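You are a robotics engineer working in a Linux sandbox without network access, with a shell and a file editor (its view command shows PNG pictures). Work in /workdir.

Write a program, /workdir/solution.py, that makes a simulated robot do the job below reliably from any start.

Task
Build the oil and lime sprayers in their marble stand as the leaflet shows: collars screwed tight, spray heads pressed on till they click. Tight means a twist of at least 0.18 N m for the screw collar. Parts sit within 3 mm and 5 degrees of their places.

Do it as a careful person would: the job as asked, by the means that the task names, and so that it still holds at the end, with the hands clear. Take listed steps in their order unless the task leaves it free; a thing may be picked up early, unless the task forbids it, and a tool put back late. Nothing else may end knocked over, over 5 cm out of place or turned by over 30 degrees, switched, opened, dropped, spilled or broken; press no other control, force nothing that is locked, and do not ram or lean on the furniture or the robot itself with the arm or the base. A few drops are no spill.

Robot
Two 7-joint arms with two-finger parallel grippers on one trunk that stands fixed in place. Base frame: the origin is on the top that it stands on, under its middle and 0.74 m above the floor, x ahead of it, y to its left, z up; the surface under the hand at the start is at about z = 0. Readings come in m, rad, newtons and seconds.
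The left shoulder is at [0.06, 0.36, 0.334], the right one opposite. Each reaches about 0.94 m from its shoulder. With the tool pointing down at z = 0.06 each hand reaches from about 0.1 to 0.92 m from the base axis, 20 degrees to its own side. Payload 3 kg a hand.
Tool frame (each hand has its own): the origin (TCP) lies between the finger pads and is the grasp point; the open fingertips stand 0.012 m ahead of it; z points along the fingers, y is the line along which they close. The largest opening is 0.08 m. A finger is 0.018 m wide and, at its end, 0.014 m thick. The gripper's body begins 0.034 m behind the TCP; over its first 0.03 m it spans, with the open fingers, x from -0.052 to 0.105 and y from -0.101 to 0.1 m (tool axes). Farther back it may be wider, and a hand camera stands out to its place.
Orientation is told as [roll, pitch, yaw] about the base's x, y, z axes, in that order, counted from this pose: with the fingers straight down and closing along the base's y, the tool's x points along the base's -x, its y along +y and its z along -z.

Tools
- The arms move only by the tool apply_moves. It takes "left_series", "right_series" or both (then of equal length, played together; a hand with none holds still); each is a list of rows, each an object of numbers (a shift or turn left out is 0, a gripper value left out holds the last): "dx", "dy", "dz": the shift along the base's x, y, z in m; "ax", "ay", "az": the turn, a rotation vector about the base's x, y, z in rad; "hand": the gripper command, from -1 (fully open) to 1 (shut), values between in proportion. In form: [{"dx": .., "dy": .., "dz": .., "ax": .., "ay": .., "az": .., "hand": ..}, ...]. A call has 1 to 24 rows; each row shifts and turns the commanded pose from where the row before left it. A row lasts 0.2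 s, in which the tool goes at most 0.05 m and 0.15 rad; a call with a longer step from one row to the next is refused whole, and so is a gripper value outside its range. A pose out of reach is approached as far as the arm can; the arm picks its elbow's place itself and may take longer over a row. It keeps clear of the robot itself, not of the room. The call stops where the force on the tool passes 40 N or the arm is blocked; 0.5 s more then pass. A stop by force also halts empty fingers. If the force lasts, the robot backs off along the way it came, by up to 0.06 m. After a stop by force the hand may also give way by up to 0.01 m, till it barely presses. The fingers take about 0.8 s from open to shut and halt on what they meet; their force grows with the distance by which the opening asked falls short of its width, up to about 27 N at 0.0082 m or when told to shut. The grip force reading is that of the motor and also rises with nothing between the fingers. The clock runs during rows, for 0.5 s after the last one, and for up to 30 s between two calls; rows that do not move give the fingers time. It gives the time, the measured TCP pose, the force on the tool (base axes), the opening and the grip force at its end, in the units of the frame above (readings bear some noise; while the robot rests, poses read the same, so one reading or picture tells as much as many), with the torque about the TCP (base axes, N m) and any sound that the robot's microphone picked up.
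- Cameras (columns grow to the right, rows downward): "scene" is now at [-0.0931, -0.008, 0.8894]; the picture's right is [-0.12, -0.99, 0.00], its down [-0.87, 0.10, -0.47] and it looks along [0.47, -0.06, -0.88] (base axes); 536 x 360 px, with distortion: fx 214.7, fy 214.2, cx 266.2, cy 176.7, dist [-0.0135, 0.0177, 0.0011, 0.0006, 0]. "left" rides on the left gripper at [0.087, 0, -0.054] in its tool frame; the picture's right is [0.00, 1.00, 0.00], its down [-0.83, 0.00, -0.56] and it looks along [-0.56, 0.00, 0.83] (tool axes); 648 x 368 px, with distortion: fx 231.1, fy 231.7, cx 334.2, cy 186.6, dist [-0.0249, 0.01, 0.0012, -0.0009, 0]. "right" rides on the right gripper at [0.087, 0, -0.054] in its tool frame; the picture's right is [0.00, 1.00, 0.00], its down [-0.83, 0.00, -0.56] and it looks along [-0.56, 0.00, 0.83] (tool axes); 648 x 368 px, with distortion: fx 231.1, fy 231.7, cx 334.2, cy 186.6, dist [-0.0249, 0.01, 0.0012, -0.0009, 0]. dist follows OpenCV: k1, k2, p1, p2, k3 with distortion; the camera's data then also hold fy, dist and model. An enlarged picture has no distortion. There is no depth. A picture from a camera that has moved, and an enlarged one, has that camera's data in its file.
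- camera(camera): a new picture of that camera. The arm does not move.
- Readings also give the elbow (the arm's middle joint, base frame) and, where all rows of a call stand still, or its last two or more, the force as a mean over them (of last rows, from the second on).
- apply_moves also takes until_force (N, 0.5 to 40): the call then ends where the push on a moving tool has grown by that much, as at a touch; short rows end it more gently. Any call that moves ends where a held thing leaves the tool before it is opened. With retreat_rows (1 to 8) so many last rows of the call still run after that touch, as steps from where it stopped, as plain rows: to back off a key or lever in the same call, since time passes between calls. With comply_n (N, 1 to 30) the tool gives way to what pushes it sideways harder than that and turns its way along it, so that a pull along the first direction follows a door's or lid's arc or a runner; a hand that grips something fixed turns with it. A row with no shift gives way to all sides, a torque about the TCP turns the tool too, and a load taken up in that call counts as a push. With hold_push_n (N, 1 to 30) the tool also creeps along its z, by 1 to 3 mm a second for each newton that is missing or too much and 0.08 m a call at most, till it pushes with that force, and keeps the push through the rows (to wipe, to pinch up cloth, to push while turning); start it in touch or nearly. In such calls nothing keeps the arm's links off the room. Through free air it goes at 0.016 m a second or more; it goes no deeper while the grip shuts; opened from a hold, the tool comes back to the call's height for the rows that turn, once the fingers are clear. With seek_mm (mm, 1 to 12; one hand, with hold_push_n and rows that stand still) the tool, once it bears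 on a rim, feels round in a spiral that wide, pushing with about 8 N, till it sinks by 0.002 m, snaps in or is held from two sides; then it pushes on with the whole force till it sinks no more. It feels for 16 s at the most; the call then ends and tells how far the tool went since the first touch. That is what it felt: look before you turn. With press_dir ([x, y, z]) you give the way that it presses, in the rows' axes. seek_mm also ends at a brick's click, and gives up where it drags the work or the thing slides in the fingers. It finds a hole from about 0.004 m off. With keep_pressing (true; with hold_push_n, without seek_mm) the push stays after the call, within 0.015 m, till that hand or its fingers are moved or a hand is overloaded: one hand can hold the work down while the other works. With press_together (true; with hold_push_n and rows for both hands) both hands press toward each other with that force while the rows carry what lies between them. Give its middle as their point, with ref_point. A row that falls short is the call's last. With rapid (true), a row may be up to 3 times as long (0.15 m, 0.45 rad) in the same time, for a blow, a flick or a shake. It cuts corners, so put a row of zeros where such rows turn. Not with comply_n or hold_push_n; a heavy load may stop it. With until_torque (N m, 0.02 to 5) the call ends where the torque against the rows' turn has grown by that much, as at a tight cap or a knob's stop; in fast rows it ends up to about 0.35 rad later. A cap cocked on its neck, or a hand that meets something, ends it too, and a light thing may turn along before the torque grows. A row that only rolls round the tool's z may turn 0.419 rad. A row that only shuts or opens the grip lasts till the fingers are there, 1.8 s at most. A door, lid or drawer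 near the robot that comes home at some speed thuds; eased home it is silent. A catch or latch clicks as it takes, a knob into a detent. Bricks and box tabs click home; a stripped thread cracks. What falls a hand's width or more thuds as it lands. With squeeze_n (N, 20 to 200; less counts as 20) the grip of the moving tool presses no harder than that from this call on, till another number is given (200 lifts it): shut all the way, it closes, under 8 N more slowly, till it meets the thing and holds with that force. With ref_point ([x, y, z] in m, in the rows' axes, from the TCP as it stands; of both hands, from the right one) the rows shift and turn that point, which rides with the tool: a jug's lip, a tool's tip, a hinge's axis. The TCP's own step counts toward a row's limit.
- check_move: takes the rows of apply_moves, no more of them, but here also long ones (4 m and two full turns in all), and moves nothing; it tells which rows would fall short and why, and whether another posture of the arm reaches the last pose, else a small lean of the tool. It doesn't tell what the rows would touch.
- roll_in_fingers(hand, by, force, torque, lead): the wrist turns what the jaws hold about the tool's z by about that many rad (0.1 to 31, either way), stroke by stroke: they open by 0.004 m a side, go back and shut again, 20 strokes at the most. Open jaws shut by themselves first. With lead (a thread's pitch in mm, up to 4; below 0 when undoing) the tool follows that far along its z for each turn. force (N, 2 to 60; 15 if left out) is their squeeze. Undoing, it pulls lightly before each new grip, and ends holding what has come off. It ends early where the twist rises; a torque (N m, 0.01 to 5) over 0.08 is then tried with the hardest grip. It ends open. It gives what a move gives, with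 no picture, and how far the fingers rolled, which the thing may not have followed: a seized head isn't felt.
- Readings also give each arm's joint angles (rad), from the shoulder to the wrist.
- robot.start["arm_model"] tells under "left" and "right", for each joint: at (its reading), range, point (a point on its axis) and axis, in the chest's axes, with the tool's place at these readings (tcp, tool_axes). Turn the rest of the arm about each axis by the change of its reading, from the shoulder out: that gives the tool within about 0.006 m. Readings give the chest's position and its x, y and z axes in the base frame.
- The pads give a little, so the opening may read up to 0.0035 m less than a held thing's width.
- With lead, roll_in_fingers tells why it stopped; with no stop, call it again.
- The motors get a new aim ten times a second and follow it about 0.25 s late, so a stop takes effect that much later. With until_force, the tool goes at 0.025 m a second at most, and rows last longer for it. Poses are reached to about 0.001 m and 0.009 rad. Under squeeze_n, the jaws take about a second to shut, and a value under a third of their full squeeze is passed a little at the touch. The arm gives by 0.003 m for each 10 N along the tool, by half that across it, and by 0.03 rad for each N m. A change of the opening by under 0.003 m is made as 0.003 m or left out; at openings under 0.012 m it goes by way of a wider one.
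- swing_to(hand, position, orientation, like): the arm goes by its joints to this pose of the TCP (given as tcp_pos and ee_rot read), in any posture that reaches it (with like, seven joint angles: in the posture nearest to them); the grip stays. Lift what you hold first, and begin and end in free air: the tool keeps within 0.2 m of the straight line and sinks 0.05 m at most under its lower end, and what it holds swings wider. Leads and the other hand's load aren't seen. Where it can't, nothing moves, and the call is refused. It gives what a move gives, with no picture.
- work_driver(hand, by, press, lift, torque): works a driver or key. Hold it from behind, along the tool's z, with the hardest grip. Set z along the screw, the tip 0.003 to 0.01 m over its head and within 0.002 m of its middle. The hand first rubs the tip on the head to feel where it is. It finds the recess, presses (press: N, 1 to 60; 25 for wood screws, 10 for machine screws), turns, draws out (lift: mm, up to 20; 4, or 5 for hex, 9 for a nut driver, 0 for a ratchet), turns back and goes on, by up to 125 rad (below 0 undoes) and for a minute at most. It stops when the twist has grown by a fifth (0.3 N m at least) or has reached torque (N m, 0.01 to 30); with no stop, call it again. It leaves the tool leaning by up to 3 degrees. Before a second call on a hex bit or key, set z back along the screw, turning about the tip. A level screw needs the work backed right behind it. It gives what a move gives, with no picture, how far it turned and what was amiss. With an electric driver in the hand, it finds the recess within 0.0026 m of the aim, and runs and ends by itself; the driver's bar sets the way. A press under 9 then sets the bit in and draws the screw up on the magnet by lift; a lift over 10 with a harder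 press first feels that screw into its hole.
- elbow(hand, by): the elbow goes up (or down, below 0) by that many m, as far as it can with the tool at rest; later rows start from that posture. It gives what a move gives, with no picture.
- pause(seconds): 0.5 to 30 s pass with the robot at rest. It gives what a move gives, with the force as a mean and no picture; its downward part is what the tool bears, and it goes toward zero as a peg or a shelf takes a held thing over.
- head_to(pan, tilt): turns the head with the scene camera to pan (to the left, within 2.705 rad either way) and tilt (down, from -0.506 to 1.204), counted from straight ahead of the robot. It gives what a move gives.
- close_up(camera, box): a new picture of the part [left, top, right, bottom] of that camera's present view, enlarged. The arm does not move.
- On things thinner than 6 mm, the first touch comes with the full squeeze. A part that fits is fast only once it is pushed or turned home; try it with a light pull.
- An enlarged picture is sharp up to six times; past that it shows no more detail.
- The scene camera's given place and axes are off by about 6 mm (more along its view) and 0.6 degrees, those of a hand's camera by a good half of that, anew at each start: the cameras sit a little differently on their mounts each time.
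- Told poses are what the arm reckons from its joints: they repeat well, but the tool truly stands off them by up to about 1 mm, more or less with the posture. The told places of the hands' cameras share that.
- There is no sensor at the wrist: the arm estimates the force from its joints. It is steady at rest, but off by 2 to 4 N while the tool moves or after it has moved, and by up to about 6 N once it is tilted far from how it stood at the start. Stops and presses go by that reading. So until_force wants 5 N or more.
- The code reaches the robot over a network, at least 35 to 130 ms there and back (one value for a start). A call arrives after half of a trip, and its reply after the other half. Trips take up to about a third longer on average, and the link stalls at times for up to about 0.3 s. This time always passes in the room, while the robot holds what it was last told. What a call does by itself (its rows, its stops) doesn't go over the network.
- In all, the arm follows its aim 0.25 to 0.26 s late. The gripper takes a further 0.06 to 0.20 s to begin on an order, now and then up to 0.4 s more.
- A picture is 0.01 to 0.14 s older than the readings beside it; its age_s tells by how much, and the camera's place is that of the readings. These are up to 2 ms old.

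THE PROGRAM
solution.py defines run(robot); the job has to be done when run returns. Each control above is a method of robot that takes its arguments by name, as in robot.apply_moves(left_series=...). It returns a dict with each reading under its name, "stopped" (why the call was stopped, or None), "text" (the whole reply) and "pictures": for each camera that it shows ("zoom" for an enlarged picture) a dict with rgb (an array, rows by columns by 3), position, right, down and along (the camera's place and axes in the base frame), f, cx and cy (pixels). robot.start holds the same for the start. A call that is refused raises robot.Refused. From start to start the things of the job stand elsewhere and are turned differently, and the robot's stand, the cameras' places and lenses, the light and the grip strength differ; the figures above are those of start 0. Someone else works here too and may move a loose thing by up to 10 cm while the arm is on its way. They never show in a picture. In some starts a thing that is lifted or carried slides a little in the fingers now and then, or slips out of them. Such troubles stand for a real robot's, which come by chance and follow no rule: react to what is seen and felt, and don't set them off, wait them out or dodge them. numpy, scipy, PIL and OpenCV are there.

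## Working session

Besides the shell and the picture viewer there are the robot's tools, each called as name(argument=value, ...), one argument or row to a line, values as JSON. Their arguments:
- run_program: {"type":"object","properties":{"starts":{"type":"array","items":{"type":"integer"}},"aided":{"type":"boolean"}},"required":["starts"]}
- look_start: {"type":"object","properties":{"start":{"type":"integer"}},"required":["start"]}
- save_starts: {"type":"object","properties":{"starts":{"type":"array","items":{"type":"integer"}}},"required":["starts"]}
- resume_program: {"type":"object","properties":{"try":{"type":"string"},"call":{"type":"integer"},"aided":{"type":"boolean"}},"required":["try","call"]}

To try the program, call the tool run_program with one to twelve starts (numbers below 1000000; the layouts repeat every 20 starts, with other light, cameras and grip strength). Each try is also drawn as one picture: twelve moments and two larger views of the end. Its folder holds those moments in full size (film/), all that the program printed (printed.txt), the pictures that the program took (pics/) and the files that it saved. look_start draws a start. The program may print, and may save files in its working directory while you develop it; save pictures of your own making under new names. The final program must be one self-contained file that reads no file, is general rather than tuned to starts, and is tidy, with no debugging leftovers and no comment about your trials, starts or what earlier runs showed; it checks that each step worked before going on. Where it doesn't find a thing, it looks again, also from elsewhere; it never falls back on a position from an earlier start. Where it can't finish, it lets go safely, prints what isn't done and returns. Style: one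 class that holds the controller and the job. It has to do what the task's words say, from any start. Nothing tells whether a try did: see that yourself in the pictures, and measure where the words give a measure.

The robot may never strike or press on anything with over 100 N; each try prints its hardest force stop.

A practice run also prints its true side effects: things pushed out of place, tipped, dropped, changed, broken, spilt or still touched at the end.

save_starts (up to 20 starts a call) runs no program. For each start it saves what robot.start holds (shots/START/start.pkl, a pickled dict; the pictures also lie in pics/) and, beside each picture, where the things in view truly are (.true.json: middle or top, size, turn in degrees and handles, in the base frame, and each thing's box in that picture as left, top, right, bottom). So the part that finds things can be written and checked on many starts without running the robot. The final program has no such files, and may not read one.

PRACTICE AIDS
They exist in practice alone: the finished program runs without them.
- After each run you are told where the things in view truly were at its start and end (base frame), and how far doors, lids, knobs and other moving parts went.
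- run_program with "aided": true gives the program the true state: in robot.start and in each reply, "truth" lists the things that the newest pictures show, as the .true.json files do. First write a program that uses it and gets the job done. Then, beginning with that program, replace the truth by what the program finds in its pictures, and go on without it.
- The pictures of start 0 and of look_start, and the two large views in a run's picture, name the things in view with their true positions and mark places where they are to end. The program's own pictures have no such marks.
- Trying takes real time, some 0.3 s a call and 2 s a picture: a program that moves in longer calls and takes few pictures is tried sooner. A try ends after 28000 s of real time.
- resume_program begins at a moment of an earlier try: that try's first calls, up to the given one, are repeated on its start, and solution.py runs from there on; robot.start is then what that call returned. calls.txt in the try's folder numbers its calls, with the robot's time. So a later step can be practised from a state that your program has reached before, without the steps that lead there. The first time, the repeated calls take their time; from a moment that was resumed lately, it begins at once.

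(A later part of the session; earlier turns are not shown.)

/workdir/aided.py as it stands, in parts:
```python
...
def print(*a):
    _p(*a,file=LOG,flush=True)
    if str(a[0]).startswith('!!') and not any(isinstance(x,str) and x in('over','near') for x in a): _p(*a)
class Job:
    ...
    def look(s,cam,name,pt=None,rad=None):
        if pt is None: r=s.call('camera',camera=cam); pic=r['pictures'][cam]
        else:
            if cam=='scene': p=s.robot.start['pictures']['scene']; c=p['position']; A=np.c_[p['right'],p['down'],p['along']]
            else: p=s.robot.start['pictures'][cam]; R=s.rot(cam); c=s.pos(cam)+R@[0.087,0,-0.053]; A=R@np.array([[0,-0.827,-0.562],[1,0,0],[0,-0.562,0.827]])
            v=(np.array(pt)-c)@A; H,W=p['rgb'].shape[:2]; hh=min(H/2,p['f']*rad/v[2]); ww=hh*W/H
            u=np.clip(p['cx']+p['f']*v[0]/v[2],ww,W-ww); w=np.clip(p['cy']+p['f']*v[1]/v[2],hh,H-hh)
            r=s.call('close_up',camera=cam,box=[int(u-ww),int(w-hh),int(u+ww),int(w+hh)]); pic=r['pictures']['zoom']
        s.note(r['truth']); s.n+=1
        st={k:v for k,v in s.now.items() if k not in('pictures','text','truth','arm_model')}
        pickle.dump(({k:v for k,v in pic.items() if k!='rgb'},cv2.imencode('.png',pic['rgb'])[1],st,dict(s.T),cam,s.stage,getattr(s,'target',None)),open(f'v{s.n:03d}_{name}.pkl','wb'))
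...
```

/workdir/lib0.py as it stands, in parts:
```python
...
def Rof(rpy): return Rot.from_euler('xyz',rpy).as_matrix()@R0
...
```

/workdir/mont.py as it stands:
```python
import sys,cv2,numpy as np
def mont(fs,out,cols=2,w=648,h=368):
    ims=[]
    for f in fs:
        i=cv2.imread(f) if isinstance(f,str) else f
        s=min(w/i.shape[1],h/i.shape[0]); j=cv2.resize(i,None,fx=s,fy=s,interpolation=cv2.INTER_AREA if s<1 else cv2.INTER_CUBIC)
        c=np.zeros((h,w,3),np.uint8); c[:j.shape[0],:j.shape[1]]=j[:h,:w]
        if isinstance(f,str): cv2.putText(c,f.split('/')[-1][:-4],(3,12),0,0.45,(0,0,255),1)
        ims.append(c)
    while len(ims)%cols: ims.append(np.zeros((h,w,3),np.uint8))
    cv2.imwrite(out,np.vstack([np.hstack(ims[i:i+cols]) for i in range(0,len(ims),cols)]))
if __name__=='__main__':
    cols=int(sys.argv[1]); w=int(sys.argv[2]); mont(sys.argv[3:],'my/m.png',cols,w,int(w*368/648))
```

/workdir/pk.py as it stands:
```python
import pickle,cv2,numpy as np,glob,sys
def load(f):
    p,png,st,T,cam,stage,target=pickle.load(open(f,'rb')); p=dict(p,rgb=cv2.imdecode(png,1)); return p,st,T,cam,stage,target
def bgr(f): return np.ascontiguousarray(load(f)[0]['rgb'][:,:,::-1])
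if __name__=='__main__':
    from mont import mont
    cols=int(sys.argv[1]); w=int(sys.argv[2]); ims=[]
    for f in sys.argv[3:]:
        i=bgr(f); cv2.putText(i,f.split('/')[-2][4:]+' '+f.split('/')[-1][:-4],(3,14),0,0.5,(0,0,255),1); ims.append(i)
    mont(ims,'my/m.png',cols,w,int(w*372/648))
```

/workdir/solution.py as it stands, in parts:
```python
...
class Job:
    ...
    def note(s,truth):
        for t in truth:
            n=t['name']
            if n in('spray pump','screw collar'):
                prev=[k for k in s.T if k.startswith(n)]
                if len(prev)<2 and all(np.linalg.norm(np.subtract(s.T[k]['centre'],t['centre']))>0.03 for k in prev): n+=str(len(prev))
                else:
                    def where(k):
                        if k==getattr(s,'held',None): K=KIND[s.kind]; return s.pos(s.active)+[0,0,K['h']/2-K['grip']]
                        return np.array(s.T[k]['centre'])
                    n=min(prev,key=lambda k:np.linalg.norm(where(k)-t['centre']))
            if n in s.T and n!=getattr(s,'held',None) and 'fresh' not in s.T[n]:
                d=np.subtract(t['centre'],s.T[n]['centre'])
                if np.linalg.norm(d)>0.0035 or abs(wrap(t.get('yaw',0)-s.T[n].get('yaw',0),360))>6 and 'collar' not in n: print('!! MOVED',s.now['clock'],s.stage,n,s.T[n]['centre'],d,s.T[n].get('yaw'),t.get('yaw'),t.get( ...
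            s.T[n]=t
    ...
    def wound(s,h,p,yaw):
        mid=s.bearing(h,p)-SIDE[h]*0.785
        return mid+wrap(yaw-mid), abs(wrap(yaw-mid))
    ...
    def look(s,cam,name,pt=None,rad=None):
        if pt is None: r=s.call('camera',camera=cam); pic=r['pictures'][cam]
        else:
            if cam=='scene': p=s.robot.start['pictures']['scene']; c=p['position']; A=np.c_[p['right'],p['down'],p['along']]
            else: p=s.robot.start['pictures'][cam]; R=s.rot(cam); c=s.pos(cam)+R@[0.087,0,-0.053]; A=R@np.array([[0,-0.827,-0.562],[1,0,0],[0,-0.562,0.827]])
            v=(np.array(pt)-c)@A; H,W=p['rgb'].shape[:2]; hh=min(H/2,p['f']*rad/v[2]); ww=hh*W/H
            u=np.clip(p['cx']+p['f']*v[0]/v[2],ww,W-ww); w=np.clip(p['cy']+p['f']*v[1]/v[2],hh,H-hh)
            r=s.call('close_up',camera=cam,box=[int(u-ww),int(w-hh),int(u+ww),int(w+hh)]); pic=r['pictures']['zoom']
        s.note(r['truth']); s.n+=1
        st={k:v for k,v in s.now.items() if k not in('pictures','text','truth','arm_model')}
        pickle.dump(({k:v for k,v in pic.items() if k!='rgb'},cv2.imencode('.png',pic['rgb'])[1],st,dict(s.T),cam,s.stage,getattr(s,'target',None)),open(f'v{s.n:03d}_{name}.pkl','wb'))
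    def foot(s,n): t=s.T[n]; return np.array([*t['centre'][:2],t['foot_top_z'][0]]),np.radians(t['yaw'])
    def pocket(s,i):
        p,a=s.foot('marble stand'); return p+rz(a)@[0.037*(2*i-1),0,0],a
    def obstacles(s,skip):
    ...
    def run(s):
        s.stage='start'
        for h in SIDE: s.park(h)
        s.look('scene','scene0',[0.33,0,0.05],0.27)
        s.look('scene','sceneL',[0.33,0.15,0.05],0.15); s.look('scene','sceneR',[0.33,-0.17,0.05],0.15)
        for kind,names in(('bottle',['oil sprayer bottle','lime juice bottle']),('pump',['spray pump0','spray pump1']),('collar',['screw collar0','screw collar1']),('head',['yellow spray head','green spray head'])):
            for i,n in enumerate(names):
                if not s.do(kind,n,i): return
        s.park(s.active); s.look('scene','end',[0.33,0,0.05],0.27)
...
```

View /workdir/my/m.png

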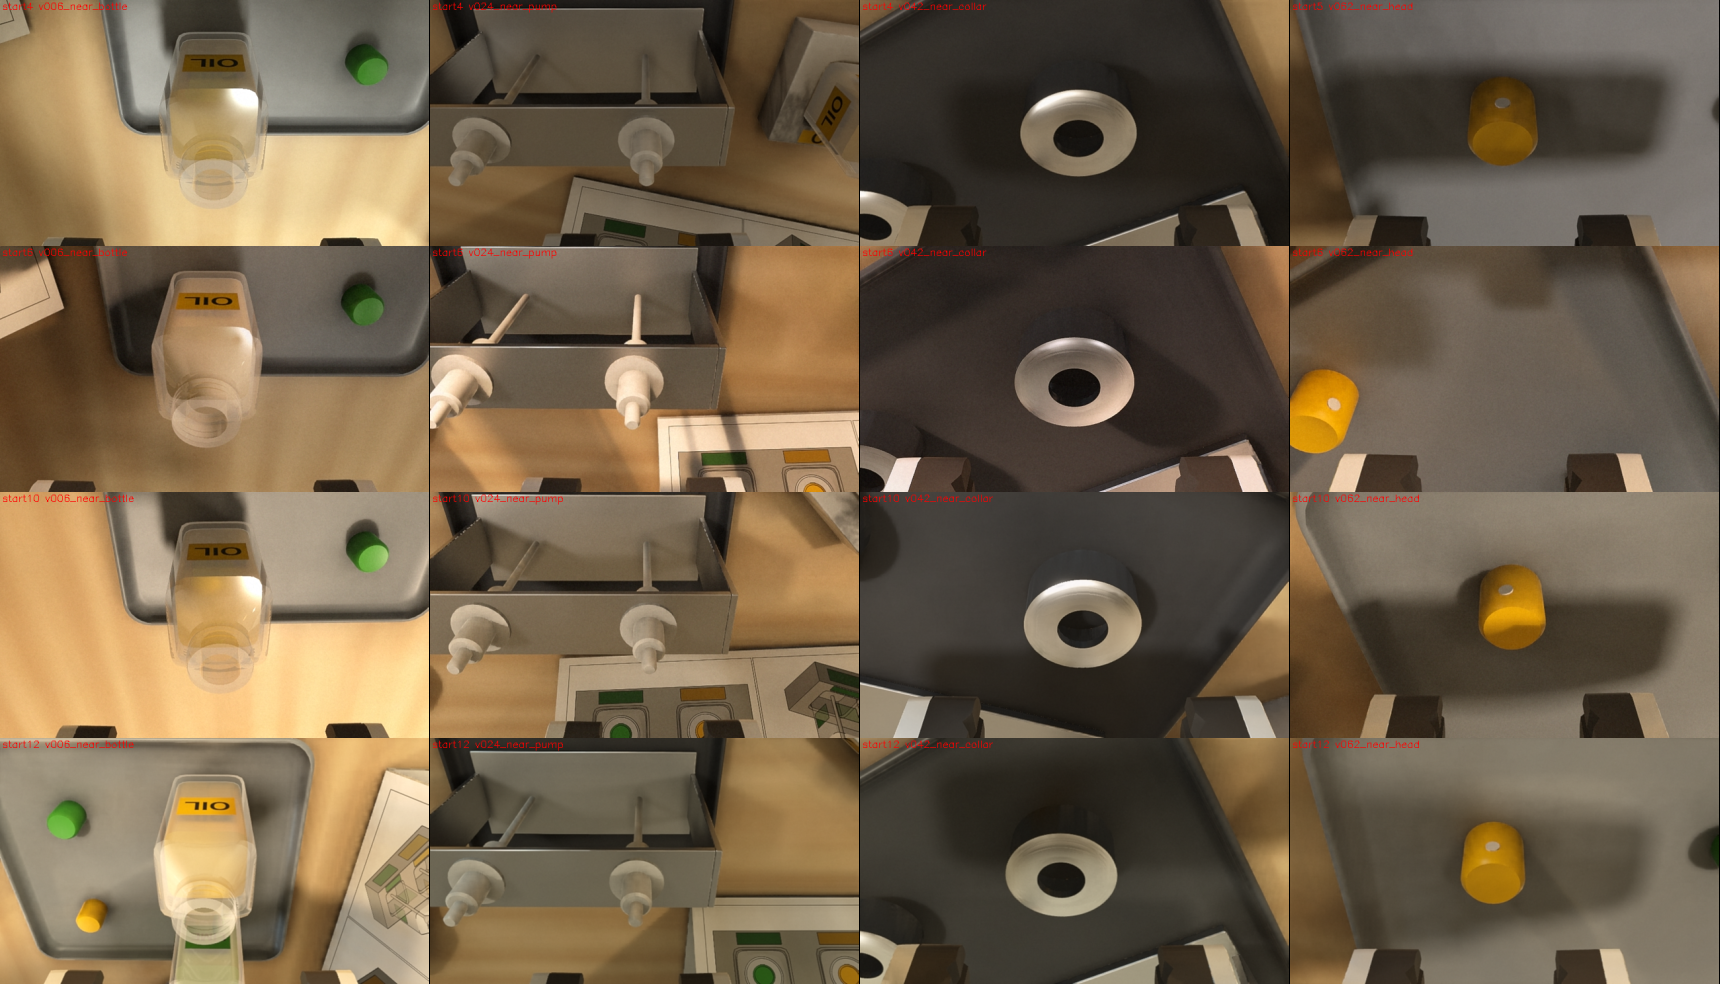

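```bash
cd /workdir
cat > vis.py <<'E'
import cv2
import numpy as np
from scipy.optimize import least_squares
from scipy.spatial.transform import Rotation

MM = 0.001
DOWN = np.diag([-1.0, 1.0, -1.0])

# Shapes in mm, in each thing's own frame (origin under its middle, z up, front towards -y).
# solids: upright prisms (x, y, half length, half width, corner radius, foot, top, visible edges:
#         t = top rim, f = foot rim, s = sides); rims: level outlines (x, y, half length, half
#         width, corner radius, height); labels: (middle, half side, half side, colour).
SHAPES = {
    'stand': dict(
        solids=[(0, 0, 78, 40, 1, 0, 30, 'ts')],
        rims=[(x, 0, 24, 24, 7, 30) for x in (-37, 37)],
        labels=[((x, -32.8, 30), (20, 0, 0), (0, 5.5, 0), c) for x, c in ((-37, 'yellow'), (37, 'green'))],
        grain=3, period=360),
    'bottle': dict(
        solids=[(0, 0, 22, 22, 6, 0, 78, 'fs'), (0, 0, 17, 17, 9, 78, 86, ''), (0, 0, 12, 12, 12, 86, 104, 't')],
        rims=[(0, 0, 7.3, 7.3, 7.3, 104)],
        labels=[((22 * x, 22 * y, 44), (14 * y, 14 * x, 0), (0, 0, 10), 'own')
                for x, y in ((1, 0), (0, 1), (-1, 0), (0, -1))],
        grain=2.5, period=90),
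    'pump': dict(
        solids=[(0, 0, 2.75, 2.75, 2.75, 112, 122, 'ts'), (0, 0, 6, 6, 6, 96, 112, 'ts'),
                (0, 0, 12.5, 12.5, 12.5, 94, 96, 'tf'), (0, 0, 6.75, 6.75, 6.75, 70, 94, 's'),
                (0, 0, 2, 2, 2, 0, 64, 's')],
        grain=1.2, period=0),
    'collar': dict(
        solids=[(0, 0, 17, 17, 17, 0, 16, 't')],
        rims=[(0, 0, 7.3, 7.3, 7.3, 16)],
        grain=2, period=0),
    'head': dict(
        solids=[(0, 0, 9.5, 9.5, 9.5, 0, 18, 'tfs')],
        spots=[((0, 0, 18), 'own')],
        grain=2, period=0),
    'holder': dict(
        solids=[(0, 0, 73, 15, 0.5, 101, 103, 't'), (0, 0, 73, 30, 0.5, 0, 2, 't'),
                (-72, 0, 1, 15, 0.5, 2, 101, 's'), (72, 0, 1, 15, 0.5, 2, 101, 's')],
        grain=3, period=180),
    'tray': dict(
        solids=[(0, 0, 90, 100, 15, 0, 4, '')],
        rims=[(0, 0, 90, 100, 15, 13)],
        grain=4, period=180),
}


def turn(angle):
    """Rotation about the vertical."""
    return Rotation.from_rotvec([0.0, 0.0, angle]).as_matrix()


def wrap(angle, period=2 * np.pi):
    return (angle + period / 2) % period - period / 2


class Vision:
    def __init__(self):
        self.shapes = {kind: self.build_shape(spec) for kind, spec in SHAPES.items()}
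        self.mounts = {camera: np.zeros(6) for camera in ('left', 'right', 'scene')}

    # ---------------------------------------------------------------- shapes

    @staticmethod
    def loop(x, y, a, b, r, z):
        """Corners of a closed, level, rounded rectangle."""
        angle = (np.arange(4)[:, None] + np.linspace(0, 1, 17)) * np.pi / 2
        centre = np.array([[1, 1], [-1, 1], [-1, -1], [1, -1]])[:, None] * [a - r, b - r] + [x, y]
        flat = (centre + r * np.stack([np.cos(angle), np.sin(angle)], -1)).reshape(-1, 2)
        return np.c_[flat, np.full(len(flat), z)] * MM

    @staticmethod
    def trace(corners, spacing):
        """Evenly spaced points and tangents along a closed line."""
        closed = np.vstack([corners, corners[:1]])
        run = np.r_[0, np.cumsum(np.linalg.norm(np.diff(closed, axis=0), axis=1) + 1e-12)]
        count = int(max(16, run[-1] / spacing))
        where = (np.arange(count) + 0.5) * run[-1] / count
        at = lambda s: np.stack([np.interp(s, run, closed[:, k]) for k in range(3)], 1)
        tangent = at(where + 1e-4) - at(where - 1e-4)
        return at(where), tangent / np.linalg.norm(tangent, axis=1, keepdims=True)

    @staticmethod
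    def faces(solids):
        """The prisms as half spaces: normals and, for each prism, offsets."""
        angle = np.arange(16) * np.pi / 8
        c, s = np.cos(angle), np.sin(angle)
        normals = np.vstack([np.c_[c, s, 0 * c], [[0, 0, 1], [0, 0, -1]]])
        offsets = [np.r_[x * c + y * s + (a - r) * abs(c) + (b - r) * abs(s) + 0.98 * r, top, -foot]
                   for x, y, a, b, r, foot, top, *_ in solids]
        return normals, np.array(offsets) * MM

    def build_shape(self, spec):
        spacing = 0.7 * spec['grain'] * MM
        lines = [self.trace(self.loop(*rim), spacing) for rim in spec.get('rims', [])]
        sides = []
        for *ring, foot, top, edges in spec['solids']:
            lines += [self.trace(self.loop(*ring, z), spacing) for z, e in ((top, 't'), (foot, 'f')) if e in edges]
            if 's' in edges:
                sides.append((self.loop(*ring, 0), np.arange(foot * MM + spacing / 2, top * MM, spacing)))
        spots = [(np.array(p) * MM, colour) for p, colour in spec.get('spots', [])]
        for middle, u, v, colour in spec.get('labels', []):
            frame = np.array([[1, 1], [-1, 1], [-1, -1], [1, -1]]) @ np.array([u, v])
            lines.append(self.trace((middle + frame) * MM, spacing / 1.5))
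            spots += [((middle + k * np.array(u)) * MM, colour) for k in (-0.8, 0.8)]
        points = np.vstack([p for p, _ in lines])
        return dict(points=points, tangents=np.vstack([t for _, t in lines]), sides=sides, spots=spots,
                    faces=self.faces(spec['solids']), grain=spec['grain'] * MM,
                    period=np.radians(spec['period']), radius=np.linalg.norm(points[:, :2], axis=1).max())

    @staticmethod
    def thing(kind, position, yaw=0.0, colour=None):
        return dict(kind=kind, colour=colour, p=np.array(position, float), R=turn(yaw), match=0.0)

    @staticmethod
    def heading(thing):
        return np.arctan2(thing['R'][1, 0], thing['R'][0, 0])

    def hidden(self, points, eye, things):
        """Which of the points the things hide from the eye."""
        covered = np.zeros(len(points), bool)
        for thing in things:
            normals, offsets = thing.get('faces') or self.shapes[thing['kind']]['faces']
            start = (points - thing['p']) @ thing['R'] @ normals.T
            rate = (eye - thing['p']) @ thing['R'] @ normals.T - start
            rate[np.abs(rate) < 1e-12] = 1e-12
            t = (offsets[:, None] - 0.2 * MM - start) / rate
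            enter = np.where(rate < 0, t, 0).max(2)
            leave = np.where(rate > 0, t, 1).min(2)
            covered |= (enter < leave).any(0)
        return covered

    # ---------------------------------------------------------------- pictures

    @staticmethod
    def make_view(camera, picture, blockers=()):
        rgb = picture['rgb'].astype(np.float32)
        smooth = cv2.GaussianBlur(rgb, (0, 0), 0.9)
        level = cv2.GaussianBlur(rgb.mean(2), (0, 0), 4)[..., None] + 25
        r, g, b = cv2.split(smooth)
        return dict(camera=camera, rgb=rgb, blockers=list(blockers), fields={},
                    position=np.array(picture['position']), f=picture['f'],
                    axes=np.c_[picture['right'], picture['down'], picture['along']],
                    centre=np.array([picture['cx'], picture['cy']]), size=np.array(rgb.shape[1::-1]),
                    gx=cv2.Sobel(smooth, -1, 1, 0, scale=1 / 8) / level,
                    gy=cv2.Sobel(smooth, -1, 0, 1, scale=1 / 8) / level,
                    yellow=(np.minimum(r, g) - b) / (np.maximum(r, g) + 10),
                    green=2 * (g - np.maximum(r, b)) / (g + 10))

    def eye(self, view, mount=None):
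        """Place and axes of a view's camera, corrected for how it sits on its mount."""
        mount = self.mounts[view['camera']] if mount is None else mount
        return (view['position'] + view['axes'] @ mount[:3],
                view['axes'] @ Rotation.from_rotvec(mount[3:]).as_matrix())

    def project(self, view, points, mount=None):
        place, axes = self.eye(view, mount)
        local = (points - place) @ axes
        return view['centre'] + view['f'] * local[..., :2] / np.maximum(local[..., 2:], 0.01)

    @staticmethod
    def inside(view, pixels, margin=3):
        return ((pixels > margin) & (pixels < view['size'] - 1 - margin)).all(-1)

    @staticmethod
    def pick(image, pixels):
        """Image values at an (n, m, 2) array of pixels."""
        return cv2.remap(image, pixels.astype(np.float32), None, cv2.INTER_LINEAR)

    def outline(self, view, thing, others=(), thin=1):
        """The thing's edge points that the view can see, their pixels and their normals."""
        shape, eye = self.shapes[thing['kind']], self.eye(view)[0]
        own_eye = (eye - thing['p']) @ thing['R']
        points, tangents = [shape['points']], [shape['tangents']]
        for ring, heights in shape['sides']:
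            rays = (ring[:, :2] - own_eye[:2]) @ [1, 1j]
            angles = np.angle(rays / rays.mean())
            if np.ptp(angles) < 2.5:
                for k in (angles.argmin(), angles.argmax()):
                    points.append(ring[k] + heights[:, None] * [0, 0, 1])
                    tangents.append(np.tile([0.0, 0.0, 1.0], (len(heights), 1)))
        points, tangents = (np.vstack(x)[::thin] @ thing['R'].T for x in (points, tangents))
        points = points + thing['p']
        seen = ~self.hidden(points, eye, [thing, *others])
        points, tangents = points[seen], tangents[seen]
        pixels = self.project(view, points)
        along = self.project(view, points + tangents * 1e-4) - pixels
        return points, pixels, along[:, ::-1] * [1, -1] / (np.linalg.norm(along, axis=1, keepdims=True) + 1e-12)

    def scale(self, view, point):
        """Pixels to a metre at that point."""
        place, axes = self.eye(view)
        return view['f'] / max((point - place) @ axes[:, 2], 0.03)

    def edge_offsets(self, view, pixels, normals, reach):
        """Signed distance from each pixel to the likeliest edge along its normal, and its clarity."""
        steps = np.arange(-np.ceil(reach) - 1, np.ceil(reach) + 1.1, 0.5)
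        line = pixels[:, None] + steps[:, None] * normals[:, None]
        gx, gy = self.pick(view['gx'], line), self.pick(view['gy'], line)
        nx, ny = normals[:, 0, None, None], normals[:, 1, None, None]
        across = np.linalg.norm(gx * nx + gy * ny, axis=2)
        aside = np.linalg.norm(gx * ny - gy * nx, axis=2)
        left, mid, right = across[:, :-2], across[:, 1:-1], across[:, 2:]
        clarity = np.clip(mid ** 2 - (2 * aside[:, 1:-1]) ** 2, 0, None) / (mid ** 2 + 0.015 ** 2)
        clarity *= (mid >= left) & (mid > right)
        best = (clarity * mid ** 0.5 * np.exp(-(steps[1:-1] / reach) ** 2)).argmax(1)
        a, b, c, clarity = (x[np.arange(len(best)), best] for x in (left, mid, right, clarity))
        return steps[1:-1][best] + np.clip(0.25 * (a - c) / (a - 2 * b + c - 1e-9), -0.25, 0.25), clarity

    def fit(self, thing, views, spread, others=(), frame=None, mount_spread=None):
        """Move a thing till its outline lies on the pictures' edges.

        spread tells how far it may be off in x, y, z and about these axes (of frame, if given);
        with mount_spread the camera's mount is fitted as well. The result's match is the share
        of its outline that the pictures confirm.
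        """
        shape, camera = self.shapes[thing['kind']], views[0]['camera']
        frame = np.eye(3) if frame is None else frame
        spread = np.r_[spread, np.zeros(6) if mount_spread is None else mount_spread]
        free, mount = spread > 0, self.mounts[camera].copy()
        pivot = thing['p'] + thing['R'] @ shape['points'].mean(0) * [0, 0, 1]

        def unpack(x):
            step = np.zeros(12)
            step[free] = x * spread[free]
            spin = Rotation.from_rotvec(frame @ step[3:6]).as_matrix()
            moved = dict(thing, p=pivot + spin @ (thing['p'] - pivot) + frame @ step[:3], R=spin @ thing['R'])
            return moved, mount + step[6:]

        def pair_up(moved, reach):
            pairs = []
            for view in views:
                points, pixels, normals = self.outline(view, moved, [*others, *view['blockers']])
                keep = self.inside(view, pixels)
                if keep.any():
                    scale = self.scale(view, pivot)
                    offset, clarity = self.edge_offsets(view, pixels[keep], normals[keep], max(1.5, reach * scale))
                    pairs.append(dict(view=view, own=(points[keep] - moved['p']) @ moved['R'], normal=normals[keep],
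                                      goal=pixels[keep] + offset[:, None] * normals[keep], clarity=clarity,
                                      miss=offset, slack=max(0.7, 0.4 * reach * scale)))
            return pairs

        def misses(x, pairs):
            moved, seat = unpack(x)
            rows = []
            for pair in pairs:
                pixels = self.project(pair['view'], pair['own'] @ moved['R'].T + moved['p'],
                                      seat if pair['view']['camera'] == camera else None)
                miss = ((pixels - pair['goal']) * pair['normal']).sum(1) / pair['slack']
                rows.append(0.5 * np.sign(miss) * np.sqrt(np.log1p(miss ** 2) * pair['clarity']))
            return np.concatenate([*rows, x])

        x = np.zeros(free.sum())
        moved = thing
        for reach in (1.2, 0.8, 0.5, 0.3):
            pairs = pair_up(moved, reach * shape['grain'])
            if pairs and free.any():
                x = least_squares(misses, x, args=(pairs,), method='lm', xtol=1e-3, ftol=1e-4, diff_step=None).x
                moved, self.mounts[camera] = unpack(x)
        pairs = pair_up(moved, 0.3 * shape['grain'])
        hits = np.concatenate([[], *(p['clarity'] * np.exp(-0.5 * (p['miss'] / (1.5 * p['slack'])) ** 2) for p in pairs)])
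        return dict(moved, match=hits.sum() / max(len(hits), 0.25 * len(shape['points']) * len(views)))

    def field(self, view, blur):
        """Direction and clarity of the edges round each pixel, as a doubled angle."""
        blur = max(0.5, round(blur * 2) / 2)
        if blur not in view['fields']:
            gx, gy = view['gx'], view['gy']
            xx, yy, xy = (cv2.GaussianBlur((a * b).sum(2), (0, 0), blur) for a, b in ((gx, gx), (gy, gy), (gx, gy)))
            view['fields'][blur] = np.dstack([xx - yy, 2 * xy]) / (xx + yy + 0.02 ** 2 / blur)[..., None]
        return view['fields'][blur]

    def tint(self, view, thing, shifts):
        """How well the thing's coloured spots show their colour, for each shift of the thing."""
        spots = self.shapes[thing['kind']]['spots']
        if not spots:
            return np.ones(len(shifts))
        eye = self.eye(view)[0]
        points = np.array([p for p, _ in spots]) @ thing['R'].T + thing['p']
        values = [self.pick(view[thing['colour'] if colour == 'own' else colour],
                            self.project(view, point + shifts)[:, None])[:, 0]
                  for point, (_, colour), hid in zip(points, spots, self.hidden(points, eye, [thing])) if not hid]
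        if not values:
            return np.zeros(len(shifts))
        values = np.sort(np.clip((np.array(values) - 0.25) / 0.25, 0, 1), axis=0)
        return values[-2:].mean(0) if thing['kind'] == 'bottle' else values.mean(0)

    def candidates(self, view, guess, span, swing=np.pi, others=(), count=4):
        """The likeliest places within span (x, y) and swing of a guess, on its level."""
        shape = self.shapes[guess['kind']]
        grain, eye = shape['grain'], self.eye(view)[0]
        swing = min(swing, shape['period'] / 2)
        half = int(np.ceil(swing * shape['radius'] / (1.6 * grain)))
        spins = [turn(a) for a in np.linspace(-swing, swing, 2 * half + 1)]
        blocks = np.ceil(2 * np.asarray(span) / (0.16 * np.linalg.norm(eye - guess['p']))).astype(int)
        size = np.asarray(span) / blocks
        cells = [np.arange(-np.ceil(s / grain), np.ceil(s / grain) + 1) * grain for s in size]
        shifts = np.stack(np.meshgrid(*cells, [0.0]), -1).reshape(-1, 3)
        thin = max(1, len(shape['points']) // 70)
        found = []
        for index in np.ndindex(*blocks):
            middle = guess['p'] + np.r_[(2 * np.array(index) + 1 - blocks) * size, 0]
            usable = shifts[self.inside(view, self.project(view, middle + shifts + shape['points'].mean(0) * [0, 0, 1]))]
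            if not len(usable):
                continue
            field = self.field(view, 0.5 * grain * self.scale(view, middle))
            for spin in spins:
                trial = dict(guess, p=middle, R=spin @ guess['R'])
                tint = self.tint(view, trial, usable)
                tried, tint = usable[tint > 0.4], tint[tint > 0.4]
                if not len(tried):
                    continue
                points, _, normals = self.outline(view, trial, others, thin)
                if not len(points):
                    continue
                doubled = np.c_[normals[:, 0] ** 2 - normals[:, 1] ** 2, 2 * normals[:, 0] * normals[:, 1]]
                for stride, keep in ((5, max(20, len(tried) // 12)), (1, 3)):
                    agree = self.pick(field, self.project(view, points[::stride] + tried[:, None]))
                    score = (agree * doubled[::stride]).sum((1, 2)) / agree.shape[1] * tint
                    best = np.argsort(-score)[:keep]
                    tried, tint, score = tried[best], tint[best], score[best]
                found += [dict(trial, p=middle + shift, match=s) for shift, s in zip(tried, score)]
        chosen = []
        for trial in sorted(found, key=lambda t: -t['match']):
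            if all(np.linalg.norm(trial['p'] - t['p']) > 2.5 * grain for t in chosen):
                chosen.append(trial)
                if len(chosen) == count:
                    break
        return chosen
E
cat > tv.py <<'E'
import glob,sys,time,re,os,pickle,numpy as np,cv2
import vis,pk
from vis import *
from mont import mont
from lib0 import Rof
np.set_printoptions(precision=2,suppress=True,linewidth=170)
def kind_of(n):
    for k in('stand','bottle','holder','pump','collar','head','tray'):
        if k in n: return k,('yellow' if 'oil' in n or 'yellow' in n else 'green' if 'lime' in n or 'green' in n else None)
    return None,None
def true_thing(n,t):
    k,c=kind_of(n)
    return Vision.thing(k,[*t['centre'][:2],t['foot_top_z'][0]],np.radians(t['yaw']),c) if k and 'leaflet' not in n else None
def things(T): return {n:x for n,t in T.items() if (x:=true_thing(n,t))}
def fingers(st,h):
    w=st[h+'_gripper_width']*500; so=[]
    for s in(-1,1): so+=[(0,s*(w+7),11,8,1,-8,13,''),(0,s*(w+17),12,13,1,-45,-8,'')]
    return dict(kind='hand',p=np.array(st[h+'_tcp_pos']),R=Rof(st[h+'_ee_rot']),faces=Vision.faces(so))
def view(V,f):
    p,st,T,cam,stage,target=pk.load(f)
    if 'dist' in p and p['dist'] is not None and np.any(p['dist']):
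        K=np.array([[p['f'],0,p['cx']],[0,p['fy'],p['cy']],[0,0,1]]); K2=K.copy(); K2[1,1]=p['f']
        p['rgb']=cv2.undistort(p['rgb'],K,np.array(p['dist']),None,K2)
    v=V.make_view(cam,p,[fingers(st,cam)] if cam!='scene' else []); v['st']=st
    return v,things(T),target
def draw(V,v,ths,others=(),z=1,col=(0,0,255),img=None):
    im=cv2.resize(np.ascontiguousarray(v['rgb'][:,:,::-1]).astype(np.uint8),None,fx=z,fy=z,interpolation=cv2.INTER_CUBIC) if img is None else img
    for t in ths:
        _,px,_=V.outline(v,t,[*others,*v['blockers']])
        for u in px:
            if abs(u).max()<3000: cv2.circle(im,tuple(np.round(((u+0.5)*z-0.5)*8).astype(int)),4,col,-1,cv2.LINE_AA,3)
    return im
RUNS=sorted([d for d in glob.glob('runs/01[3489]_*') if os.path.exists(d+'/v001_scene0.pkl')],key=lambda d:int(d.split('start')[1]))
E
cat > t1.py <<'E'
from tv import *
V=Vision(); ims=[]
for d in RUNS:
    v,T,_=view(V,d+'/v001_scene0.pkl'); out=[]; line=d[5:]; t0=time.time()
    for kind,col,z in(('stand',None,0),('bottle','yellow',.004),('bottle','green',.004),('head','yellow',.004),('head','green',.004),('collar',None,.004),('holder',None,.004),('tray',None,0)):
        g=V.thing(kind,[0.31,0,z],0,col); c=V.candidates(v,g,(0.2,0.42),count=6)
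        c=sorted([V.fit(t,[v],[.004,.004,0,0,0,.05 if V.shapes[kind]['period'] else 0]) for t in c],key=lambda t:-t['match'])
        tr=[t for t in T.values() if t['kind']==kind and t['colour']==col]
        ok=[min([np.linalg.norm(t['p']-u['p']) for u in tr]+[9])<0.03 for t in c]
        good=[t['match'] for t,o in zip(c,ok) if o]; bad=[t['match'] for t,o in zip(c,ok) if not o]
        line+=' %s %.2f/%.2f%s'%(kind[:3],max(good+[0]),max(bad+[0]),'' if ok and ok[0] else '!'); out+=c[:len(tr) or 1]
    print(line,'%.0fs'%(time.time()-t0),flush=True); ims.append(draw(V,v,out))
mont(ims[:6],'my/m.png',3,536,357)
E
timeout 550 python3 t1.py
```

```text
014_start1 sta 0.74/0.26 bot 0.54/0.48 bot 0.58/0.46 hea 0.51/0.53! hea 0.51/0.56! col 0.91/0.42 hol 0.63/0.34 tra 0.66/0.00 6s
014_start2 sta 0.72/0.16 bot 0.55/0.44 bot 0.60/0.37 hea 0.51/0.51 hea 0.52/0.54! col 0.91/0.48 hol 0.61/0.50 tra 0.62/0.40 7s
014_start3 sta 0.69/0.57 bot 0.52/0.40 bot 0.68/0.38 hea 0.54/0.53 hea 0.55/0.51 col 0.90/0.47 hol 0.66/0.44 tra 0.56/0.50 7s
014_start4 sta 0.72/0.62 bot 0.53/0.41 bot 0.69/0.37 hea 0.76/0.56 hea 0.62/0.55 col 0.90/0.58 hol 0.66/0.44 tra 0.00/0.65! 7s
014_start5 sta 0.67/0.00 bot 0.66/0.40 bot 0.64/0.33 hea 0.48/0.27 hea 0.57/0.31 col 0.91/0.45 hol 0.63/0.52 tra 0.66/0.61 7s
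014_start6 sta 0.58/0.25 bot 0.64/0.60 bot 0.60/0.31 hea 0.69/0.40 hea 0.55/0.22 col 0.89/0.36 hol 0.57/0.43 tra 0.52/0.00 8s
018_start7 sta 0.70/0.31 bot 0.47/0.41 bot 0.52/0.39 hea 0.56/0.47 hea 0.51/0.26 col 0.89/0.52 hol 0.60/0.46 tra 0.68/0.40 7s
018_start8 sta 0.67/0.00 bot 0.45/0.39 bot 0.50/0.32 hea 0.48/0.30 hea 0.46/0.28 col 0.91/0.43 hol 0.61/0.56 tra 0.70/0.45 7s
018_start9 sta 0.70/0.17 bot 0.51/0.39 bot 0.55/0.36 hea 0.54/0.48 hea 0.52/0.23 col 0.93/0.47 hol 0.65/0.50 tra 0.76/0.00 7s
019_start10 sta 0.66/0.21 bot 0.39/0.40! bot 0.46/0.40 hea 0.48/0.49! hea 0.47/0.32 col 0.87/0.41 hol 0.59/0.44 tra 0.61/0.29 7s
018_start11 sta 0.64/0.00 bot 0.43/0.41 bot 0.51/0.37 hea 0.53/0.32 hea 0.45/0.29 col 0.89/0.43 hol 0.60/0.51 tra 0.51/0.36 7s
018_start12 sta 0.64/0.23 bot 0.63/0.42 bot 0.66/0.41 hea 0.54/0.37 hea 0.53/0.21 col 0.92/0.42 hol 0.63/0.48 tra 0.61/0.46 7s
018_start13 sta 0.69/0.58 bot 0.43/0.48! bot 0.50/0.38 hea 0.44/0.54! hea 0.39/0.49! col 0.89/0.46 hol 0.67/0.46 tra 0.63/0.40 6s
019_start14 sta 0.74/0.26 bot 0.46/0.25 bot 0.50/0.37 hea 0.54/0.47 hea 0.47/0.49! col 0.92/0.46 hol 0.62/0.52 tra 0.72/0.42 6s
018_start15 sta 0.69/0.00 bot 0.45/0.25 bot 0.60/0.29 hea 0.55/0.29 hea 0.57/0.23 col 0.91/0.51 hol 0.63/0.54 tra 0.64/0.00 6s
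019_start16 sta 0.62/0.19 bot 0.47/0.36 bot 0.65/0.20 hea 0.66/0.29 hea 0.55/0.30 col 0.89/0.50 hol 0.64/0.42 tra 0.59/0.33 6s
019_start17 sta 0.71/0.56 bot 0.57/0.36 bot 0.61/0.43 hea 0.54/0.52 hea 0.56/0.48 col 0.93/0.52 hol 0.65/0.39 tra 0.55/0.73! 6s
018_start18 sta 0.68/0.65 bot 0.50/0.40 bot 0.58/0.34 hea 0.56/0.39 hea 0.63/0.52 col 0.90/0.59 hol 0.60/0.45 tra 0.67/0.00 7s
013_start19 sta 0.74/0.60 bot 0.67/0.38 bot 0.54/0.32 hea 0.58/0.50 hea 0.56/0.46 col 0.90/0.49 hol 0.64/0.44 tra 0.56/0.71! 6s
```

View /workdir/my/m.png

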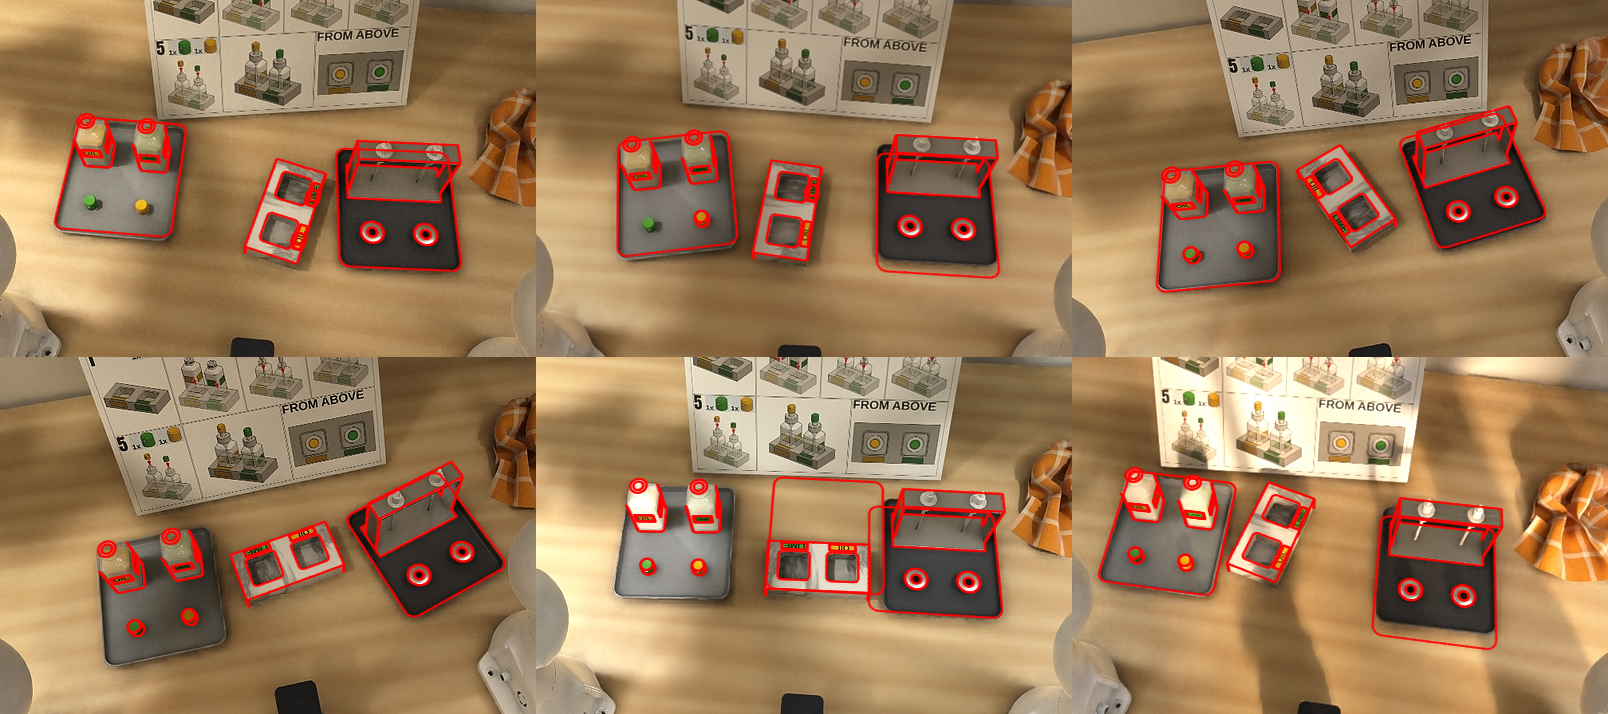

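```bash
cd /workdir
cat > mot.py <<'E'
from vis import *
#>>CONST
SIDES = {'left': 1, 'right': -1}
ROW_KEYS = ('dx', 'dy', 'dz', 'ax', 'ay', 'az')
#>>CLASS
class Motion(Vision):
    # ---------------------------------------------------------------- moving

    def act(self, control, **arguments):
        reply = getattr(self.robot, control)(**arguments)
        self.now.update(reply)
        return reply

    def tcp(self, hand):
        return np.array(self.now[hand + '_tcp_pos'])

    def attitude(self, hand):
        """The hand's axes: those of the base when it points down with its camera towards the robot."""
        return Rotation.from_euler('xyz', self.now[hand + '_ee_rot']).as_matrix()

    def opening(self, hand):
        return self.now[hand + '_gripper_width']

    @staticmethod
    def from_shoulder(hand, point):
        """Level distance and bearing of a point from the arm's shoulder."""
        ray = complex(point[0] - 0.06, point[1] - 0.36 * SIDES[hand])
        return abs(ray), np.angle(ray)

    def yaw(self, hand):
        """The hand's yaw, counted on through whole turns as the wrist is wound."""
        rough = self.from_shoulder(hand, self.tcp(hand))[1] + SIDES[hand] * self.now[hand + '_joint angles'][6]
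        return rough + wrap(self.now[hand + '_ee_rot'][2] - rough)

    def winding(self, hand, point, yaw):
        """That yaw counted so that the wrist stays in range, and how far the wrist is from mid range."""
        middle = self.from_shoulder(hand, point)[1] - SIDES[hand] * np.pi / 4
        return middle + wrap(yaw - middle), abs(wrap(yaw - middle))

    @staticmethod
    def row(*values):
        return dict(zip(ROW_KEYS, map(float, values)))

    def play(self, hand, rows, **options):
        """Run any number of rows; the reply is that of the last call made."""
        for first in range(0, len(rows), 24):
            reply = self.act('apply_moves', **{hand + '_series': rows[first:first + 24]}, **options)
            if reply['stopped']:
                break
        return reply

    def move(self, hand, point, yaw=None, width=None, step=0.04):
        """Go straight to an upright pose; tells whether the hand got there."""
        start, first_yaw = self.tcp(hand), self.yaw(hand)
        shift, spin = np.asarray(point) - start, 0.0 if yaw is None else yaw - first_yaw
        lean = Rotation.from_matrix(turn(-first_yaw) @ self.attitude(hand)).as_rotvec()
        count = int(np.ceil(max(np.linalg.norm(shift) / step, abs(spin) / 0.135, np.linalg.norm(lean) / 0.05, 1)))
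        pace = np.ones(count) if count <= 2 else np.r_[0.3, 0.7, np.ones(count - 2), 0.7, 0.3]
        done = np.r_[0, np.cumsum(pace) / pace.sum()]
        poses = [Rotation.from_rotvec([0, 0, first_yaw + spin * t]) * Rotation.from_rotvec(lean * (1 - t)) for t in done]
        rows = [self.row(*shift * (done[k + 1] - done[k]), *(poses[k + 1] * poses[k].inv()).as_rotvec())
                for k in range(len(pace))]
        if width is not None:
            rows[0]['hand'] = 1 - width / 0.04
        reply = self.play(hand, rows + [{}])
        return (not reply['stopped'] and np.linalg.norm(self.tcp(hand) - point) < 0.004
                and abs(self.yaw(hand) - first_yaw - spin) < 0.05)

    def settle(self, hand, point, yaw):
        """Go to a pose and trim away what the arm misses it by."""
        for _ in range(4):
            arrived = self.move(hand, point, yaw, step=0.02)
            if not arrived or (np.linalg.norm((self.tcp(hand) - point)[:2]) < 0.0004 and abs(self.yaw(hand) - yaw) < 0.01):
                break
        return arrived

    def rise(self, hand, height, step=0.04):
        point = self.tcp(hand)
        return point[2] >= height - 0.003 or self.move(hand, [*point[:2], height], step=step)

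    def lower(self, hand, height, force, step=0.004):
        """Go straight down to that height, or till the hand meets that force."""
        drop = self.tcp(hand)[2] - height
        count = max(1, int(np.ceil(drop / step)))
        return self.play(hand, [self.row(0, 0, -drop / count)] * count, until_force=force)

    def jaws(self, hand, width):
        self.play(hand, [{'hand': 1 - width / 0.04}])

    def park(self, hand):
        self.rise(hand, 0.34 if self.tcp(hand)[0] > 0.42 else 0.25)
        return self.move(hand, [0.48, 0.44 * SIDES[hand], 0.52], 0.0)

    def use(self, hand):
        """Give the work area to this hand, or with None to neither."""
        if self.working not in (None, hand):
            self.park(self.working)
        self.working = hand

    def reaches(self, hand, point, yaw):
        """Whether the arm can go over a point and come down to it."""
        above = np.r_[point[:2], max(0.22, point[2])]
        rows = [self.row(*(above - self.tcp(hand)), 0, 0, yaw - self.yaw(hand)), self.row(*(point - above))]
        return 'fall short' not in self.robot.check_move(**{hand + '_series': rows})['text']

    def hand_shape(self, hand):
        """The fingers as a thing that hides others."""
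        inner = self.opening(hand) / 2 / MM
        solids = [(0, side * (inner + out), 11, half, 1, foot, top)
                  for side in (-1, 1) for out, half, foot, top in ((7, 9, -13.5, 8), (16, 14, 8, 45))]
        return dict(kind='hand', p=self.tcp(hand), R=self.attitude(hand), faces=self.faces(solids))

    def look(self, camera, point, radius):
        """An enlarged picture of what lies within that radius of a point."""
        first = self.robot.start['pictures'][camera]
        place, axes = np.array(first['position']), np.c_[first['right'], first['down'], first['along']]
        if camera in SIDES:
            spin = self.attitude(camera) @ Rotation.from_euler('xyz', self.robot.start[camera + '_ee_rot']).as_matrix().T
            place, axes = self.tcp(camera) + spin @ (place - self.robot.start[camera + '_tcp_pos']), spin @ axes
        local = (np.asarray(point) - place) @ axes
        full = np.array(first['rgb'].shape[1::-1]) / 2
        half = full * np.clip(first['f'] * radius / max(local[2], 0.01) / full[1], 1 / 6, 1)
        middle = np.clip([first['cx'], first['cy']] + first['f'] * local[:2] / max(local[2], 0.01), half, 2 * full - half)
        box = [int(round(v)) for v in (*(middle - half), *(middle + half))]
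        picture = self.act('close_up', camera=camera, box=box)['pictures']['zoom']
        return self.make_view(camera, picture, [self.hand_shape(camera)] if camera in SIDES else [])
E
cat > build.py <<'E'
"""python3 build.py job.py [dev.py] -> solution.py (one class; dev file appended as is)"""
import re,sys
vis=open('vis.py').read(); head,body=vis.split('class Vision:\n')
body=body[body.index('    # ------'):]
consts='';bodies=[]
for f in ('mot.py',sys.argv[1]):
    s=open(f).read(); consts+=s.split('#>>CONST\n')[1].split('#>>CLASS\n')[0]
    bodies.append(s.split('#>>CLASS\n')[1].split(':\n',1)[1])
job=open(sys.argv[1]).read(); doc=job[:job.index('from mot')]
init,rest=bodies[1].split('    # ------',1) ; rest='    # ------'+rest
i=head.index('\n\ndef turn')
out=doc+head[:i]+'\n'+consts+head[i:]+'class Sprayers:\n'+init+body+'\n'+bodies[0]+'\n'+rest
if len(sys.argv)>2: out+='\n\n'+open(sys.argv[2]).read()
open('solution.py','w').write(out); compile(out,'solution.py','exec'); print(len(out.split('\n')),'lines')
E
cat > collect.py <<'E'
from mot import *
#>>CONST
#>>CLASS
class J(Motion):
    def __init__(self, robot):
        self.robot, self.now, self.working = robot, dict(robot.start), None
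        self.shapes = {kind: self.build_shape(spec) for kind, spec in SHAPES.items()}
        self.mounts = {camera: np.zeros(6) for camera in ('left', 'right', 'scene')}; self.n=0; self.T={}
    # ------
    def shot(s,cam,name,pt,rad):
        import pickle
        s.look(cam,pt,rad); s.n+=1; pic=s.now['pictures']['zoom']
        for t in s.now['truth']:
            n=t['name']
            if n in('spray pump','screw collar'):
                prev=[k for k in s.T if k.startswith(n)]; near=[k for k in prev if np.linalg.norm(np.subtract(s.T[k]['centre'],t['centre']))<0.03]
                n=near[0] if near else n+str(len(prev))
            s.T[n]=t
        st={k:v for k,v in s.now.items() if k not in('pictures','text','truth','arm_model')}
        pickle.dump(({k:v for k,v in pic.items() if k!='rgb'},cv2.imencode('.png',pic['rgb'])[1],st,dict(s.T),cam,name,getattr(s,'target',None)),open(f'v{s.n:03d}_{name}.pkl','wb'))
    def run(s):
        for h in SIDES: s.park(h)
        s.shot('scene','scene0',[0.33,0,0.05],0.27); s.shot('scene','sceneW',[0.40,0,0.1],0.42)
        for y in(0.22,0,-0.22): s.shot('scene','tile',[0.30,y,0.04],0.17)
        p=np.array(s.T['marble stand']['centre'])
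        for h in SIDES:
            s.use(h); q=p.copy(); d,b=s.from_shoulder(h,p)
            if d<0.33: q[:2]+=(0.33-d)*np.array([np.cos(b),np.sin(b)])
            s.move(h,[q[0]-0.02,q[1]+0.04*SIDES[h],0.26],0,width=0.08); s.shot(h,'cal_'+h,p,0.11)
            s.move(h,[q[0],q[1]-0.04*SIDES[h],0.19],0); s.shot(h,'cal_'+h,p,0.1)
            for y in(0,1.5,-1.5):
                if not s.move(h,[q[0],q[1],0.135],y): print('short',h,y)
                s.shot(h,'cal_'+h,p,0.09)
            s.rise(h,0.2)
            for n,top,rad in ((('spray pump0',0.135,0.035),('screw collar0',0.125,0.05)) if h=='left' else (('lime juice bottle',0.11,0.06),('yellow spray head',0.09,0.03))):
                t=s.T[n]; s.target=n; c=np.array([*t['centre'][:2],t['foot_top_z'][1]-(0.04 if 'bottle' in n else 0.012)])
                s.move(h,[c[0],c[1],0.22],0); s.shot(h,'wide_'+h,[c[0],c[1],0.03],0.2)
                for y in(0,1.2,-1.2): s.move(h,[c[0],c[1],top+0.03],y); s.shot(h,'dim_'+h,c,rad)
                s.rise(h,0.2)
def run(robot): Sprayers(robot).run()
E
python3 build.py collect.py
```

```text
488 lines
```

run_program(
  starts=[22],
  aided=true,
)

```text
start 22: the program ran to its end; ended at 109 s after 71 calls; force stops 0; side effects: none; picture: runs/020_start22/film.png
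truly, at the start (base frame, m): marble stand middle [0.293, 0.024, 0.015], turned -7.0 degrees; oil sprayer bottle middle [0.351, 0.253, 0.056], turned -81.0 degrees; spray pump middle [0.365, -0.167, 0.074], turned -92.0 degrees; lime juice bottle middle [0.365, 0.164, 0.056], turned -81.0 degrees; spray pump middle [0.363, -0.239, 0.074], turned -92.0 degrees; screw collar middle [0.275, -0.161, 0.012], turned -92.0 degrees; yellow spray head middle [0.277, 0.155, 0.013], turned -81.0 degrees; screw collar middle [0.273, -0.241, 0.012], turned -92.0 degrees; green spray head middle [0.265, 0.234, 0.013], turned -81.0 degrees; pump holder middle [0.364, -0.203, 0.056], turned -92.0 degrees; sprayer leaflet middle [0.577, -0.003, 0.133], turned -93.0 degrees; orange napkin middle [0.464, -0.425, 0.019], its own corners [[0.526, -0.39, 0.018], [0.559, -0.511, 0.021], [0.444, -0.545, 0.001], [0.387, -0.32, 0.001]], 38% lying open; black tray middle [0.319, -0.202, 0.007], turned -92.0 degrees; grey tray middle [0.318, 0.203, 0.007], turned -81.0 degrees
truly, at the end (base frame, m): marble stand middle [0.293, 0.024, 0.015], turned -7.0 degrees; oil sprayer bottle middle [0.351, 0.253, 0.056], turned -81.0 degrees; spray pump middle [0.365, -0.167, 0.074], turned -92.0 degrees; lime juice bottle middle [0.365, 0.164, 0.056], turned -81.0 degrees; spray pump middle [0.363, -0.239, 0.074], turned -92.0 degrees; screw collar middle [0.275, -0.161, 0.012], turned -92.0 degrees; yellow spray head middle [0.277, 0.155, 0.013], turned -81.0 degrees; screw collar middle [0.273, -0.241, 0.012], turned -92.0 degrees; green spray head middle [0.265, 0.234, 0.013], turned -81.0 degrees; grey tray middle [0.318, 0.203, 0.007], turned -81.0 degrees; sprayer leaflet middle [0.577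, -0.003, 0.133], turned -93.0 degrees; pump holder middle [0.364, -0.203, 0.056], turned -92.0 degrees; black tray middle [0.319, -0.202, 0.007], turned -92.0 degrees
```

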